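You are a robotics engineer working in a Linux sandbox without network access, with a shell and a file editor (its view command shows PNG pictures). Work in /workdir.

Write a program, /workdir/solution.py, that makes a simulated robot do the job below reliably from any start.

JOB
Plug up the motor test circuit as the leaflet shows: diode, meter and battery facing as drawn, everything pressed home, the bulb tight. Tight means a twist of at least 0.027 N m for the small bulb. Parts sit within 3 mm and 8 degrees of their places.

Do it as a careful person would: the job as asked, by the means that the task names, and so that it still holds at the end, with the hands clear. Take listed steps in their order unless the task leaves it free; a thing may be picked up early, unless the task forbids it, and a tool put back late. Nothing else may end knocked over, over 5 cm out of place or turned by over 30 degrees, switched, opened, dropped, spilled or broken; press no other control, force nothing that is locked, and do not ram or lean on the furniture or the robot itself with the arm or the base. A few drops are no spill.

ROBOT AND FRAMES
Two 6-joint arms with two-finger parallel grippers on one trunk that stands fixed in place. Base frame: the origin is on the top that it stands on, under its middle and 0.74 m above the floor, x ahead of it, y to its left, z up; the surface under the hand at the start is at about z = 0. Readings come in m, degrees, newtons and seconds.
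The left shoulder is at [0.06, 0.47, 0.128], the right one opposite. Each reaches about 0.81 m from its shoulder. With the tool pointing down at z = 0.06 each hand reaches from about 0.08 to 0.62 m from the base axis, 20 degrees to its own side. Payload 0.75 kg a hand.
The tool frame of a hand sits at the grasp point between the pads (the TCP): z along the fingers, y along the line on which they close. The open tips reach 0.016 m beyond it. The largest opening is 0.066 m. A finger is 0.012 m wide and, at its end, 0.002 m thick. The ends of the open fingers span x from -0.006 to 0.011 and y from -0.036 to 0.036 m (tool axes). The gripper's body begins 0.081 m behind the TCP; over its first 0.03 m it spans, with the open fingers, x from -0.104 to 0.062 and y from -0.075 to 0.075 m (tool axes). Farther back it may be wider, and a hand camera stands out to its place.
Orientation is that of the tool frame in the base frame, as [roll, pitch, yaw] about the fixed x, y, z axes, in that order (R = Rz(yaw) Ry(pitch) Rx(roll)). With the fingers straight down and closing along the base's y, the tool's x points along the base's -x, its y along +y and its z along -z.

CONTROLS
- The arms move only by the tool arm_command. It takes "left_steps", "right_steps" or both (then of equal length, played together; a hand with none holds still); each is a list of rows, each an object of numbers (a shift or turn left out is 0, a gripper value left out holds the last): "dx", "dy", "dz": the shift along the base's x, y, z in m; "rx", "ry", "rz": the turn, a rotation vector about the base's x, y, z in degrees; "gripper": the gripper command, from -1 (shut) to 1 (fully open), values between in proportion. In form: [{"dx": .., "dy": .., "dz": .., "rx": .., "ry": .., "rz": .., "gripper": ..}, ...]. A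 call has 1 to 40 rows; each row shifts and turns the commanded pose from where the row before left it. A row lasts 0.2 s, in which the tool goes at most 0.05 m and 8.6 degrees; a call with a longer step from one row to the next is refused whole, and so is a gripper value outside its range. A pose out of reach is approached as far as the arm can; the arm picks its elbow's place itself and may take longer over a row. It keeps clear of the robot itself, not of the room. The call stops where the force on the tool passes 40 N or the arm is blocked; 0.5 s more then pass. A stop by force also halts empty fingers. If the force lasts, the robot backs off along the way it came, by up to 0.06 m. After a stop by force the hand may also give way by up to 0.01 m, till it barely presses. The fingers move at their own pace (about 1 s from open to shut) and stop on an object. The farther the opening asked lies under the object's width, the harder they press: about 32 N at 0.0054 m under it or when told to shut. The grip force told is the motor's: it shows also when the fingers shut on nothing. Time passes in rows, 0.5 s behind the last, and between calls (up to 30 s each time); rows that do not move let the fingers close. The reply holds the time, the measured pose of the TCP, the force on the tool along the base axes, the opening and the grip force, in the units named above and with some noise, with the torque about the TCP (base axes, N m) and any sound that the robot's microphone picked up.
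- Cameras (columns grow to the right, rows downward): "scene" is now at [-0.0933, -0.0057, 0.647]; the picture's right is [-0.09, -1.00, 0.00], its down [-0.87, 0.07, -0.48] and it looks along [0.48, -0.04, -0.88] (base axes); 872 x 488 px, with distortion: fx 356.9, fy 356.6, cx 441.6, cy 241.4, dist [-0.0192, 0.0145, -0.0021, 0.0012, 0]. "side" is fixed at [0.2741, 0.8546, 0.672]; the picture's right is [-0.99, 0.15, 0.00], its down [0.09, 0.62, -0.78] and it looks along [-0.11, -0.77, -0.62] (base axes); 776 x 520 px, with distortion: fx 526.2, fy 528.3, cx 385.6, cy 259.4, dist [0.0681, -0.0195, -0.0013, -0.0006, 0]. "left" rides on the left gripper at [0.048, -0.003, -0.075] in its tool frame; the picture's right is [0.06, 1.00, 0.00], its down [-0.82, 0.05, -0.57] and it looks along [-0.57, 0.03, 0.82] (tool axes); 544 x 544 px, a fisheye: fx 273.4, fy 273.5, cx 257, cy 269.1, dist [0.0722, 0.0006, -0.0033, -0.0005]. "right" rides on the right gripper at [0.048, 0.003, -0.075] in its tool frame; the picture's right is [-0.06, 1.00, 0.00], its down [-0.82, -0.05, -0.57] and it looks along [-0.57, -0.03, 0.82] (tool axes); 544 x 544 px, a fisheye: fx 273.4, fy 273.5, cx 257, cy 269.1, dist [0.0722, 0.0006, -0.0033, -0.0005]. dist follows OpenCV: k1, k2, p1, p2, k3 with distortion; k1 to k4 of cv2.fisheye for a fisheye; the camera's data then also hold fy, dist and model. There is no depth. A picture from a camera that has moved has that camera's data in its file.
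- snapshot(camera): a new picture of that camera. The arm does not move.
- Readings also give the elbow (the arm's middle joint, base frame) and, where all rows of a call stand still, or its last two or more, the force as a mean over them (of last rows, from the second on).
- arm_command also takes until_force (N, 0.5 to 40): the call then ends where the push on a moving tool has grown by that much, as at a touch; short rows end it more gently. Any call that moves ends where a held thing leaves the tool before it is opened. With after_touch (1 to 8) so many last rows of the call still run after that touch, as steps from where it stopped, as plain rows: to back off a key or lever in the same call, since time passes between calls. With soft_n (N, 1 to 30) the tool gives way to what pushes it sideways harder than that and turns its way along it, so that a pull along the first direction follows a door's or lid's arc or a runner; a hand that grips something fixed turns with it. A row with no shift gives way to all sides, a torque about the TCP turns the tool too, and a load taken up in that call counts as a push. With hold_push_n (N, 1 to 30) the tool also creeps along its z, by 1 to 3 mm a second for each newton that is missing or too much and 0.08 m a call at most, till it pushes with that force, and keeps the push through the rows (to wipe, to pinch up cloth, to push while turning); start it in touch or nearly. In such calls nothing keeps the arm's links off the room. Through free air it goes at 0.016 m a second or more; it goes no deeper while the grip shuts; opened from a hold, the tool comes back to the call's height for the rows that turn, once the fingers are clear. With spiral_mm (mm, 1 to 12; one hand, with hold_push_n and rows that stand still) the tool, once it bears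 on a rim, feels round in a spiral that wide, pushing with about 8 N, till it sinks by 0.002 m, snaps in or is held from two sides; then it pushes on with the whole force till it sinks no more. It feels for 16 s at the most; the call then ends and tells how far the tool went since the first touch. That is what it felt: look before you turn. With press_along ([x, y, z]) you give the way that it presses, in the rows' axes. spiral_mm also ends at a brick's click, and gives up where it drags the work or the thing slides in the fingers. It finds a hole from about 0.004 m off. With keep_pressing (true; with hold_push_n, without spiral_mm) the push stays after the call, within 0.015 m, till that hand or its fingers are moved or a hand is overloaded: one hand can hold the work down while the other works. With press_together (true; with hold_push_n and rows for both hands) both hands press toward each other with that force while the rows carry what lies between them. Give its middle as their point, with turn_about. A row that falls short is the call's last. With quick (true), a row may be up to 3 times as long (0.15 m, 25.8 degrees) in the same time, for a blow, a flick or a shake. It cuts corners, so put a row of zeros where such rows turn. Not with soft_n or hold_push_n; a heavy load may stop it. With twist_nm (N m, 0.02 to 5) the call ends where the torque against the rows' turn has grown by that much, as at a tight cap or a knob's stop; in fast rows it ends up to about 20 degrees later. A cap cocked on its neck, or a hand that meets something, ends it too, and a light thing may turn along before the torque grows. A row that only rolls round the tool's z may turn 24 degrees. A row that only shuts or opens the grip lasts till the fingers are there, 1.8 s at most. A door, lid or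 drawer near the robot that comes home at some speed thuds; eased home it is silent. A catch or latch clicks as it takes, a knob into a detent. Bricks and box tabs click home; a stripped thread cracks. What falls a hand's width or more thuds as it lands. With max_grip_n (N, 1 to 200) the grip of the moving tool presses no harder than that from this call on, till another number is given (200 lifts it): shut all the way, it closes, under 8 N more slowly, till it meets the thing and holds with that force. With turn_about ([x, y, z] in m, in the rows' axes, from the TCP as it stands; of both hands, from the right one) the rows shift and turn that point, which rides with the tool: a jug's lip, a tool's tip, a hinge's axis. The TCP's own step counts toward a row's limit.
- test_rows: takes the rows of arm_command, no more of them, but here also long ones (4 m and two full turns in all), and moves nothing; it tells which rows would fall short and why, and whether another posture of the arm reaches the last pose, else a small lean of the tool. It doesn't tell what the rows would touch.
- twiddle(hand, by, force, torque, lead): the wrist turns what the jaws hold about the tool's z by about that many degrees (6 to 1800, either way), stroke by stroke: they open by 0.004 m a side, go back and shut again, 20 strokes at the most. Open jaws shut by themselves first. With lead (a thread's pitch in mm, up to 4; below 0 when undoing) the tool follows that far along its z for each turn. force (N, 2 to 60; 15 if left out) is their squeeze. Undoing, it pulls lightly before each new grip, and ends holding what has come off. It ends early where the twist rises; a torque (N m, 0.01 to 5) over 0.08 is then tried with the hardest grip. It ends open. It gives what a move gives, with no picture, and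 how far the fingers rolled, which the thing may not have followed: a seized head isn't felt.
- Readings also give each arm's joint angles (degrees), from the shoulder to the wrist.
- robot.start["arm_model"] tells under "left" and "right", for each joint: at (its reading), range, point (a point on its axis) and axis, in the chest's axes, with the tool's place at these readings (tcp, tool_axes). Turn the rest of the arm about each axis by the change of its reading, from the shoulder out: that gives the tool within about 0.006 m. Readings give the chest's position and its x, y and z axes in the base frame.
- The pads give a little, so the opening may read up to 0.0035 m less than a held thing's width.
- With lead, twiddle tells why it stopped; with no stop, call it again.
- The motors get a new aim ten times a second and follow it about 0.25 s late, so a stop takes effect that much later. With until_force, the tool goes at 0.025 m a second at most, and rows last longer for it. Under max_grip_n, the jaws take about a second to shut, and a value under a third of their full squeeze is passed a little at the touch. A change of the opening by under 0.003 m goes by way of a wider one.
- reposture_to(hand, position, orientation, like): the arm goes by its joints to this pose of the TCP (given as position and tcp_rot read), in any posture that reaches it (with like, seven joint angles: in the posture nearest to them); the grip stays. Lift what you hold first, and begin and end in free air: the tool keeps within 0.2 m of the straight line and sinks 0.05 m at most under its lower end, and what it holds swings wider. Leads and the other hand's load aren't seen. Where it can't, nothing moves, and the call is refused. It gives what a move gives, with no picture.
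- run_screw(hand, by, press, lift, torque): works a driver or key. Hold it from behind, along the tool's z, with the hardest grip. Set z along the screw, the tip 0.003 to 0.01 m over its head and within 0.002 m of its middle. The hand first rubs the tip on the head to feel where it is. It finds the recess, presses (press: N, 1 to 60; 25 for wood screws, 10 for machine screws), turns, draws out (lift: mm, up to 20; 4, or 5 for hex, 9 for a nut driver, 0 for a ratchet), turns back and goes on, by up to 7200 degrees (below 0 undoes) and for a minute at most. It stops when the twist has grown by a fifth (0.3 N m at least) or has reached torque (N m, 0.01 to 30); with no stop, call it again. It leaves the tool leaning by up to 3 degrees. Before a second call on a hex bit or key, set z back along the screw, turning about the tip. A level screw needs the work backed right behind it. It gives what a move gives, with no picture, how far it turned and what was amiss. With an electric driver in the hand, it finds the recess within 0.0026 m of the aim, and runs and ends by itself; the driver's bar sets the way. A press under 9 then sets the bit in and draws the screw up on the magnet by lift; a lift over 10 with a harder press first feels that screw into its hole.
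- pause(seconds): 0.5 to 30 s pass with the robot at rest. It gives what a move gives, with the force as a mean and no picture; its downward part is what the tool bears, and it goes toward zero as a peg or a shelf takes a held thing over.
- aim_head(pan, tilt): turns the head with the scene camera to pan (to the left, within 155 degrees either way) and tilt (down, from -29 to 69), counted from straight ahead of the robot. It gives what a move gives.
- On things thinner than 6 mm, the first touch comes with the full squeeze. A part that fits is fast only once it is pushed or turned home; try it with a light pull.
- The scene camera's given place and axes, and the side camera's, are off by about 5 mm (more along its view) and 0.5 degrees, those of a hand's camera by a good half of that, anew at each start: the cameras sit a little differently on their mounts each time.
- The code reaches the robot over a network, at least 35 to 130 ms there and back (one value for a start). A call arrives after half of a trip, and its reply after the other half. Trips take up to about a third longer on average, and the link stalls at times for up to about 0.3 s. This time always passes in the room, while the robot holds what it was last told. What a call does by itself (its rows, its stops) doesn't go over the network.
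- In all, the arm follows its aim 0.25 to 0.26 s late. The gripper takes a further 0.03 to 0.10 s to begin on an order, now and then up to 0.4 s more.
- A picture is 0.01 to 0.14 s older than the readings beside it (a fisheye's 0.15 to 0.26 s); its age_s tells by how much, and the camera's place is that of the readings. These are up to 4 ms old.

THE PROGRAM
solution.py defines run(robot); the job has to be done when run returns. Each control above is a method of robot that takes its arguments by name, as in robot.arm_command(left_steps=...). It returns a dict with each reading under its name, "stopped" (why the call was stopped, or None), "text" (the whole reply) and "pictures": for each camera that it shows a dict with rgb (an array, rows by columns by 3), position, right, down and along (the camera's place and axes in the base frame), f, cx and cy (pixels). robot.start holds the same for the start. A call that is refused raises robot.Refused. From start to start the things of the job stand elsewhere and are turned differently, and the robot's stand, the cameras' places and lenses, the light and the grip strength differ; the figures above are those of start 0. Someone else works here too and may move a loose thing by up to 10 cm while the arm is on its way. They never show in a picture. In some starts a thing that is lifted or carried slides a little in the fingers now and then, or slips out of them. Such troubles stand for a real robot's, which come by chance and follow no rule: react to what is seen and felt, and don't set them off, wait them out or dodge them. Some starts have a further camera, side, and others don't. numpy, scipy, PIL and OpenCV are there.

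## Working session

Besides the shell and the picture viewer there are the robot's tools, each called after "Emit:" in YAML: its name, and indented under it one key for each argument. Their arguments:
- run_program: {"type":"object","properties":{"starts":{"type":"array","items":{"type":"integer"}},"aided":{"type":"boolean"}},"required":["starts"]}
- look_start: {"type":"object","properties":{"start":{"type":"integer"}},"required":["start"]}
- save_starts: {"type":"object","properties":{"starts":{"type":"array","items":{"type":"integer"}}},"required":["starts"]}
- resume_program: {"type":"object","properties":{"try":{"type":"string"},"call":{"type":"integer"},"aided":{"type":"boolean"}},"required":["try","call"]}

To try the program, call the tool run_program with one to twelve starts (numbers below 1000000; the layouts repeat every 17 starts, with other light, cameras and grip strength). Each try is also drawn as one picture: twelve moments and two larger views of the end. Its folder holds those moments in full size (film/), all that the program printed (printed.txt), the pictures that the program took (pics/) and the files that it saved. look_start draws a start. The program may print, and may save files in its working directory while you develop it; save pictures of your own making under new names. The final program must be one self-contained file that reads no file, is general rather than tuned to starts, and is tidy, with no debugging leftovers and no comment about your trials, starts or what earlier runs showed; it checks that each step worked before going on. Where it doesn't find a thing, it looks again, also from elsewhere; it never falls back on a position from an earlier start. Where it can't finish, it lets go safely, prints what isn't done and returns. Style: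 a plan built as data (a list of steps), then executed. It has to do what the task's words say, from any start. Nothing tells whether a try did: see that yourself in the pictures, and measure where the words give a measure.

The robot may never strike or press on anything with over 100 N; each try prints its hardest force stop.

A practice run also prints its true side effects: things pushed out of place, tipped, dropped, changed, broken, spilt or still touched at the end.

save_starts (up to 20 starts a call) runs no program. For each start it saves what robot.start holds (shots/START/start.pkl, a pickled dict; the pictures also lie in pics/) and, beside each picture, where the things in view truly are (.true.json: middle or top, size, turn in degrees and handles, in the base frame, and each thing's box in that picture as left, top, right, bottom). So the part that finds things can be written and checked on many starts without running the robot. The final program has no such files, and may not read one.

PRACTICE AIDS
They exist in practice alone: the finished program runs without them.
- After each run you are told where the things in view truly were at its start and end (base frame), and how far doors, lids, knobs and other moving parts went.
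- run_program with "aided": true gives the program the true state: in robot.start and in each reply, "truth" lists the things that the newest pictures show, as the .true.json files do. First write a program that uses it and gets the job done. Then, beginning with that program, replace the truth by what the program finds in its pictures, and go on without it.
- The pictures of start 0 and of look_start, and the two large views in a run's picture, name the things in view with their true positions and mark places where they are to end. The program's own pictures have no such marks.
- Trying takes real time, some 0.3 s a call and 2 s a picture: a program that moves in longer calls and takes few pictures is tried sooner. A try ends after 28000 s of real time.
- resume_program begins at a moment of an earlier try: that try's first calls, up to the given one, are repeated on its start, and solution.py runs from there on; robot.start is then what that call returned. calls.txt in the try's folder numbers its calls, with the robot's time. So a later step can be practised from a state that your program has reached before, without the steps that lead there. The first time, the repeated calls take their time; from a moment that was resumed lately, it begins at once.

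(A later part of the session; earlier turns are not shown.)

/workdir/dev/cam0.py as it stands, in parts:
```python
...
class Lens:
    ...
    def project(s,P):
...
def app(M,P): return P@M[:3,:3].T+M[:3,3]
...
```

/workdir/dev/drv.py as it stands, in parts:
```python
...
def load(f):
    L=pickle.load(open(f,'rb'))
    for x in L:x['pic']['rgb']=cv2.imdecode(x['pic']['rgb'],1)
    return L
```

View /workdir/v/a.png

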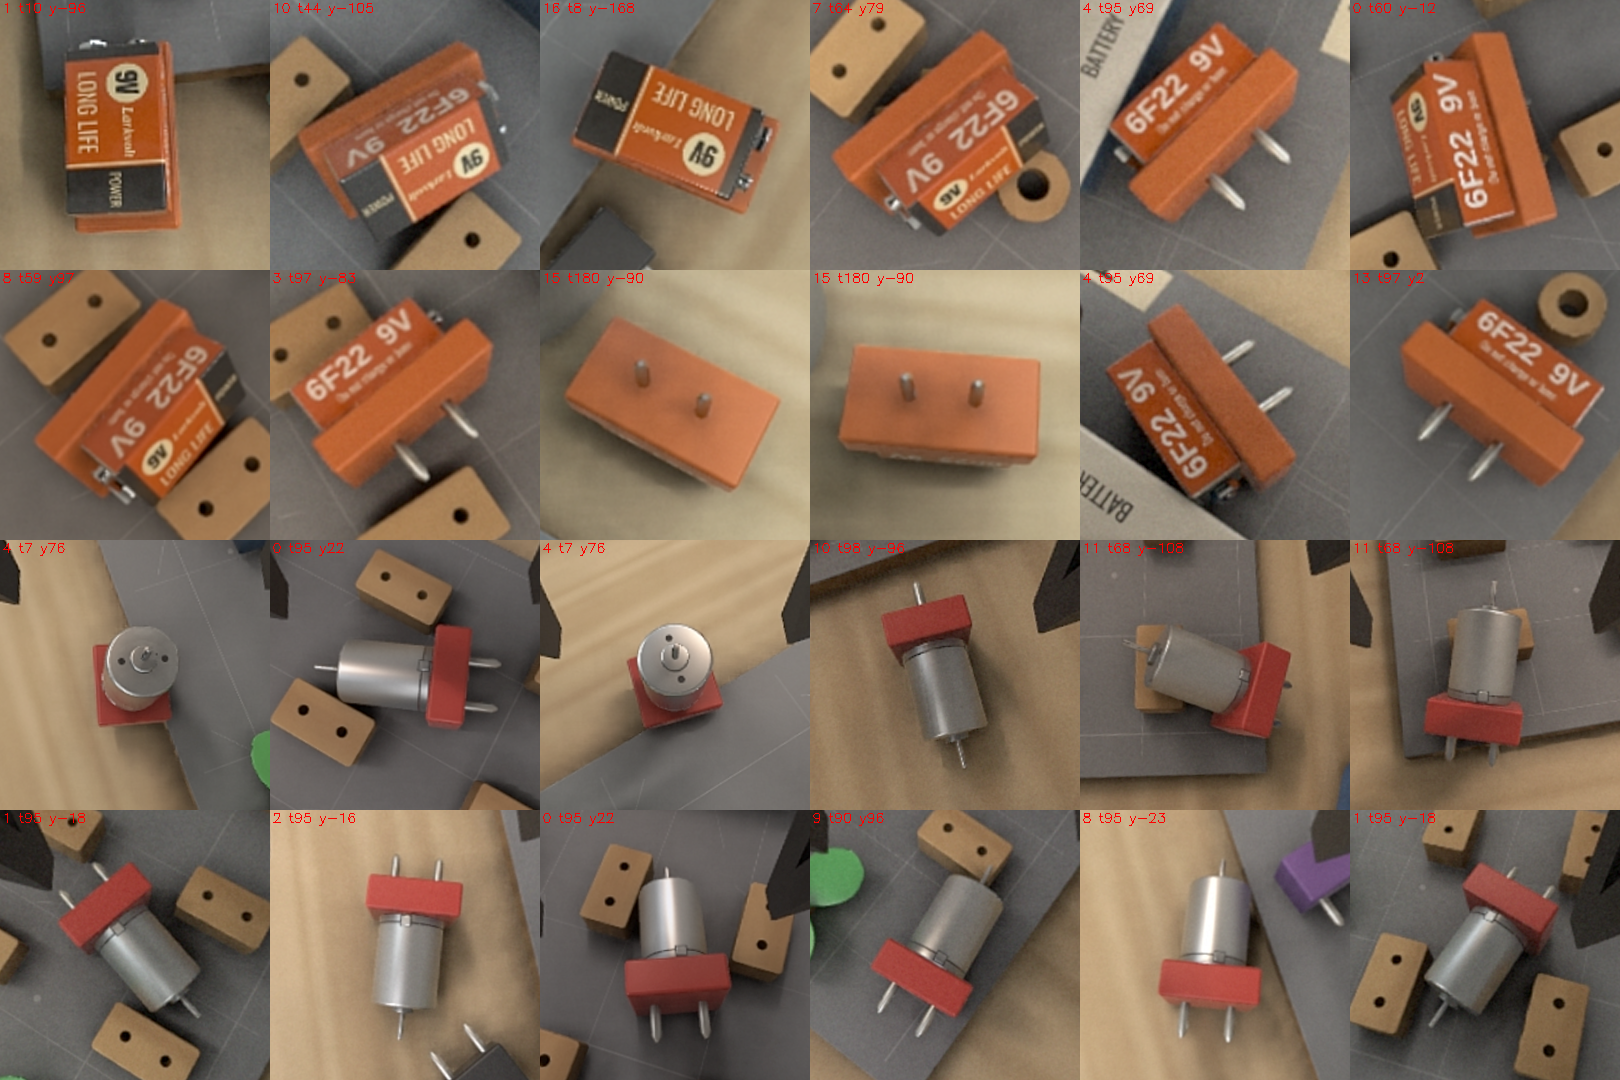

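View /workdir/v/b.png

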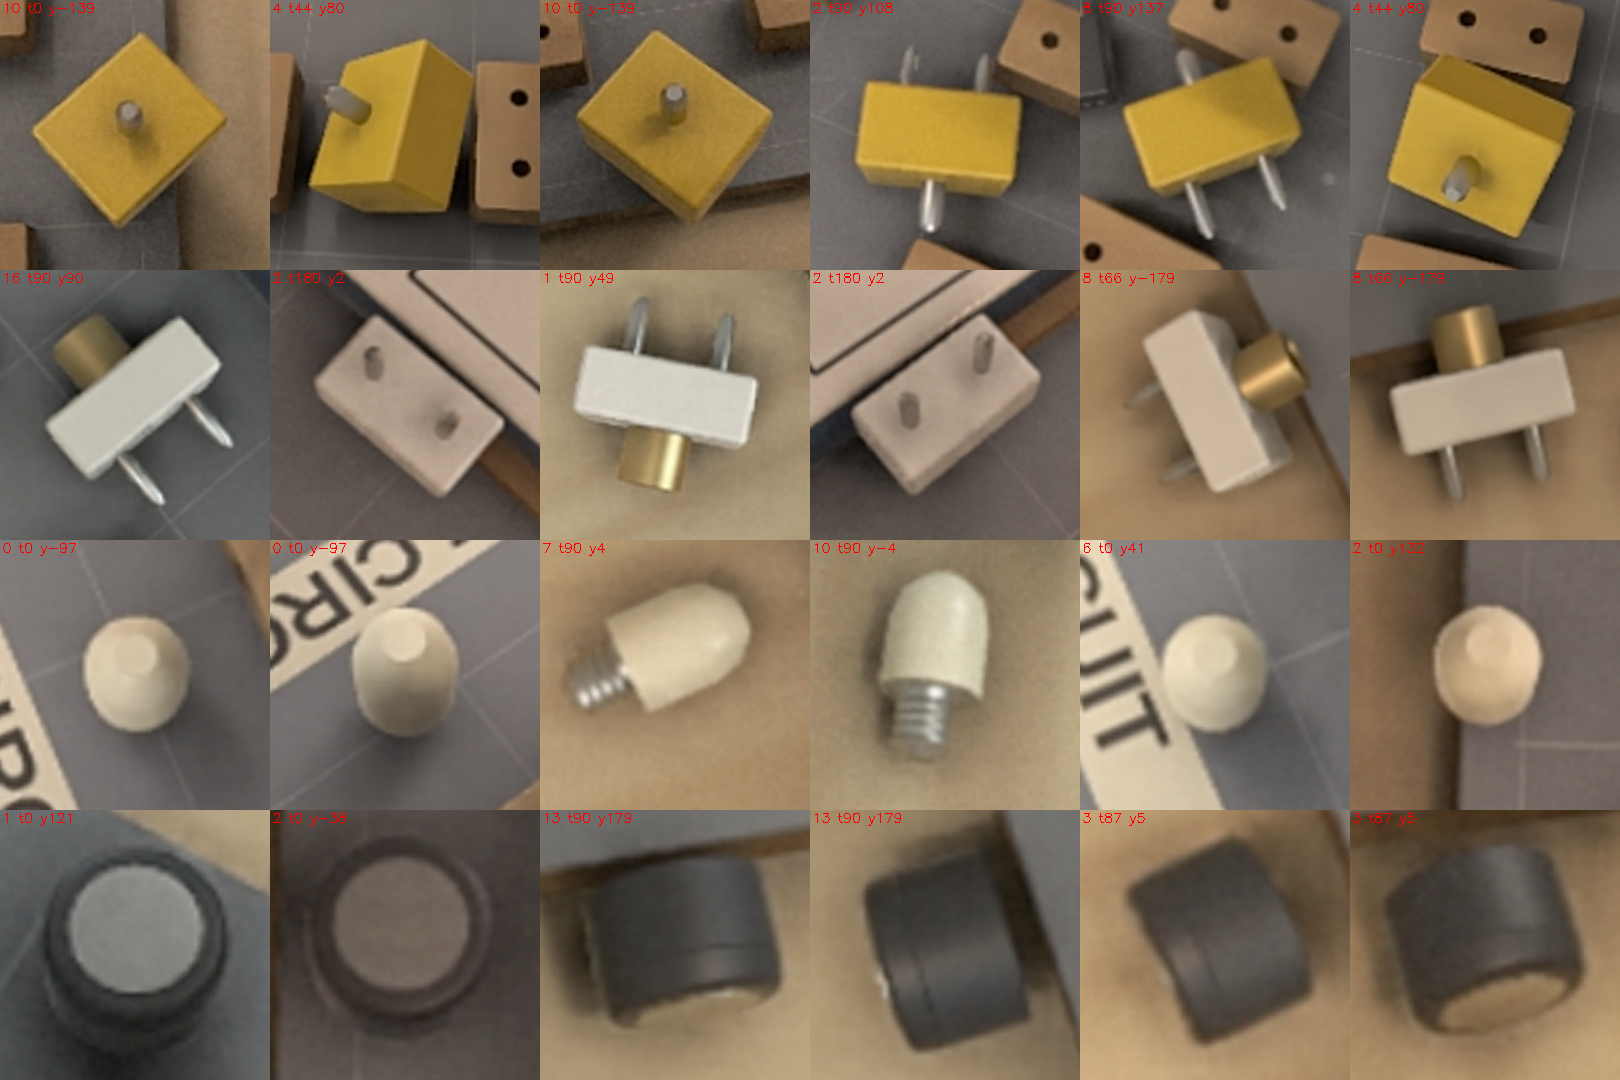

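View /workdir/v/c.png

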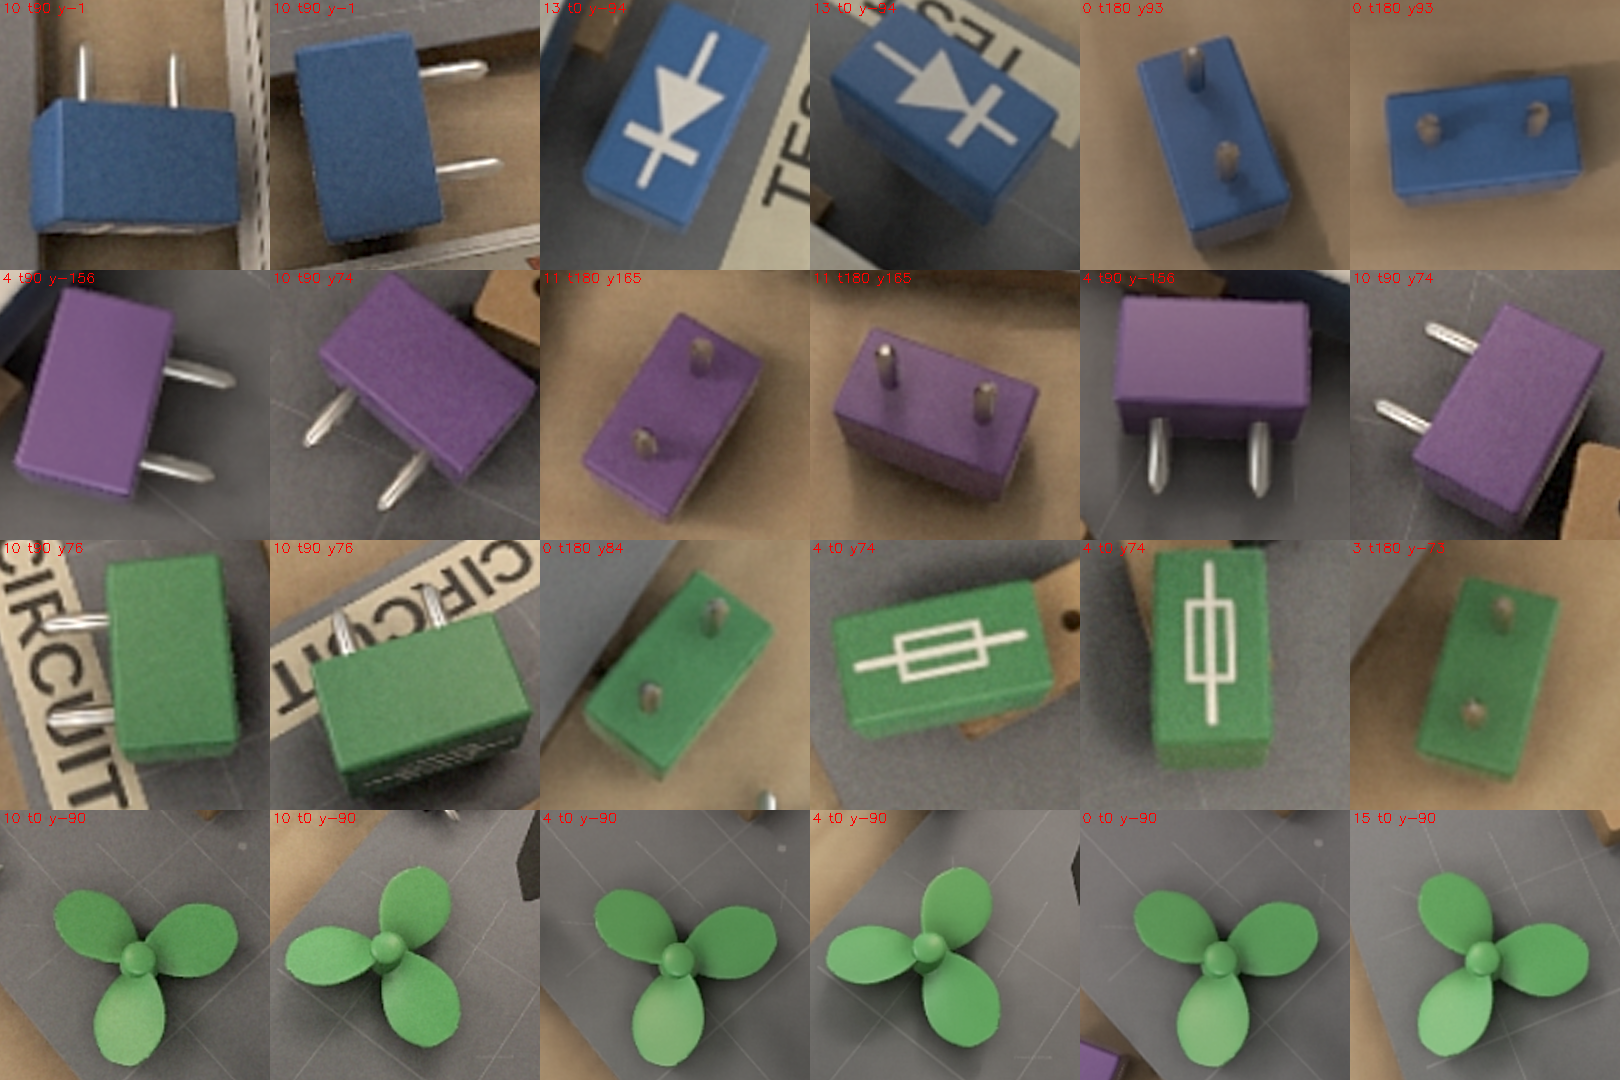

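```bash
cd /workdir/dev; cat > /tmp/a.py <<'EOF'
import sys; sys.path.insert(0,'/workdir/dev')
from drv import *
X,Y=np.meshgrid(np.arange(-.15,.125,.01),np.arange(-.36,.36,.01));P=np.stack([X,Y,0*X+.012],-1).reshape(-1,3);P=P[(abs(P[:,1])>.18)|(P[:,0]<-.105)]
X,Y=np.meshgrid(np.arange(-.08,.08,.01),np.arange(-.14,.14,.01));Q=np.stack([X,Y,0*X+.036],-1).reshape(-1,3)
for k in(0,4,10,13):
    L=load(f'/workdir/data/s{k}.pkl');O=L[0]['O'];B=T(p=[O[0,3],O[1,3],0])
    for h in('scene','left','right'):
        o=[]
        for v in L:
            if v['cam']!=h:continue
            r=[]
            for A in(P,Q):
                uv=Lens(v['pic']).project(app(inv(v['C'])@B,A));H,W=v['pic']['rgb'].shape[:2]
                m=(uv[:,0]>0)&(uv[:,0]<W-1)&(uv[:,1]>0)&(uv[:,1]<H-1)
                if h!='scene':m&=((uv[:,1]<215)|(abs(uv[:,0]-257)<70)&(uv[:,1]<400))&(np.hypot(uv[:,0]-257,uv[:,1]-269)<260)
                c=np.median(v['pic']['rgb'][uv[m,1].astype(int),uv[m,0].astype(int)],0) if m.sum()>20 else np.zeros(3)
                r+=list(c)
            o.append(r+[v['pic']['rgb'].mean()])
        o=np.array(o);print(k,h,' | '.join('%d,%d,%d %d,%d,%d m%d'%tuple(x) for x in o[[0,2,7,9,12,15,19]] ) if h!='scene' else o[0])
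EOF
python3 /tmp/a.py
```

```text
0 scene [ 80.      76.      67.     181.     168.     147.      98.6768]
0 left 95,90,84 175,167,151 m105 | 103,102,98 182,174,157 m102 | 80,77,69 0,0,0 m86 | 86,83,80 159,152,138 m84 | 91,92,90 0,0,0 m86 | 95,94,92 0,0,0 m82 | 90,86,79 177,169,154 m80
0 right 86,81,76 204,187,170 m107 | 112,108,107 210,192,175 m100 | 83,76,70 0,0,0 m70 | 80,77,73 188,172,157 m80 | 86,84,83 201,184,168 m86 | 85,89,80 0,0,0 m70 | 92,88,83 0,0,0 m70
4 scene [ 84.     83.     78.    193.    184.    167.    108.402]
4 left 89,83,75 183,170,148 m103 | 98,96,87 174,161,140 m89 | 97,94,84 0,0,0 m99 | 103,98,91 195,181,158 m101 | 73,71,66 0,0,0 m83 | 91,81,75 142,132,114 m84 | 99,96,83 225,208,182 m92
4 right 85,79,73 204,187,166 m105 | 104,100,95 207,190,168 m97 | 84,79,69 0,0,0 m70 | 90,88,81 215,199,177 m88 | 90,90,83 0,0,0 m74 | 93,89,83 0,0,0 m68 | 93,86,73 0,0,0 m70
10 scene [ 87.     81.     70.5   195.    177.    152.    106.126]
10 left 82,80,75 167,163,151 m98 | 95,97,94 173,170,158 m101 | 87,88,85 0,0,0 m91 | 92,94,90 186,183,170 m103 | 85,85,83 0,0,0 m78 | 91,89,84 186,182,169 m83 | 84,86,84 0,0,0 m85
10 right 82,77,69 204,183,161 m99 | 104,101,91 200,181,159 m93 | 85,77,70 0,0,0 m68 | 93,89,82 226,203,180 m89 | 89,86,79 0,0,0 m73 | 89,90,79 0,0,0 m76 | 0,0,0 210,191,170 m85
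13 scene [ 93.      91.      85.     217.     205.     185.     120.7849]
13 left 90,87,79 171,162,144 m100 | 87,85,80 158,151,134 m86 | 86,85,78 0,0,0 m85 | 87,85,81 166,157,141 m87 | 71,70,72 145,138,122 m84 | 83,82,79 151,143,126 m84 | 88,86,78 175,167,148 m72
13 right 80,75,71 186,170,151 m90 | 86,83,80 176,160,142 m77 | 75,70,64 0,0,0 m57 | 75,72,65 182,166,148 m72 | 77,75,67 0,0,0 m59 | 87,84,74 0,0,0 m62 | 107,102,89 0,0,0 m59
```

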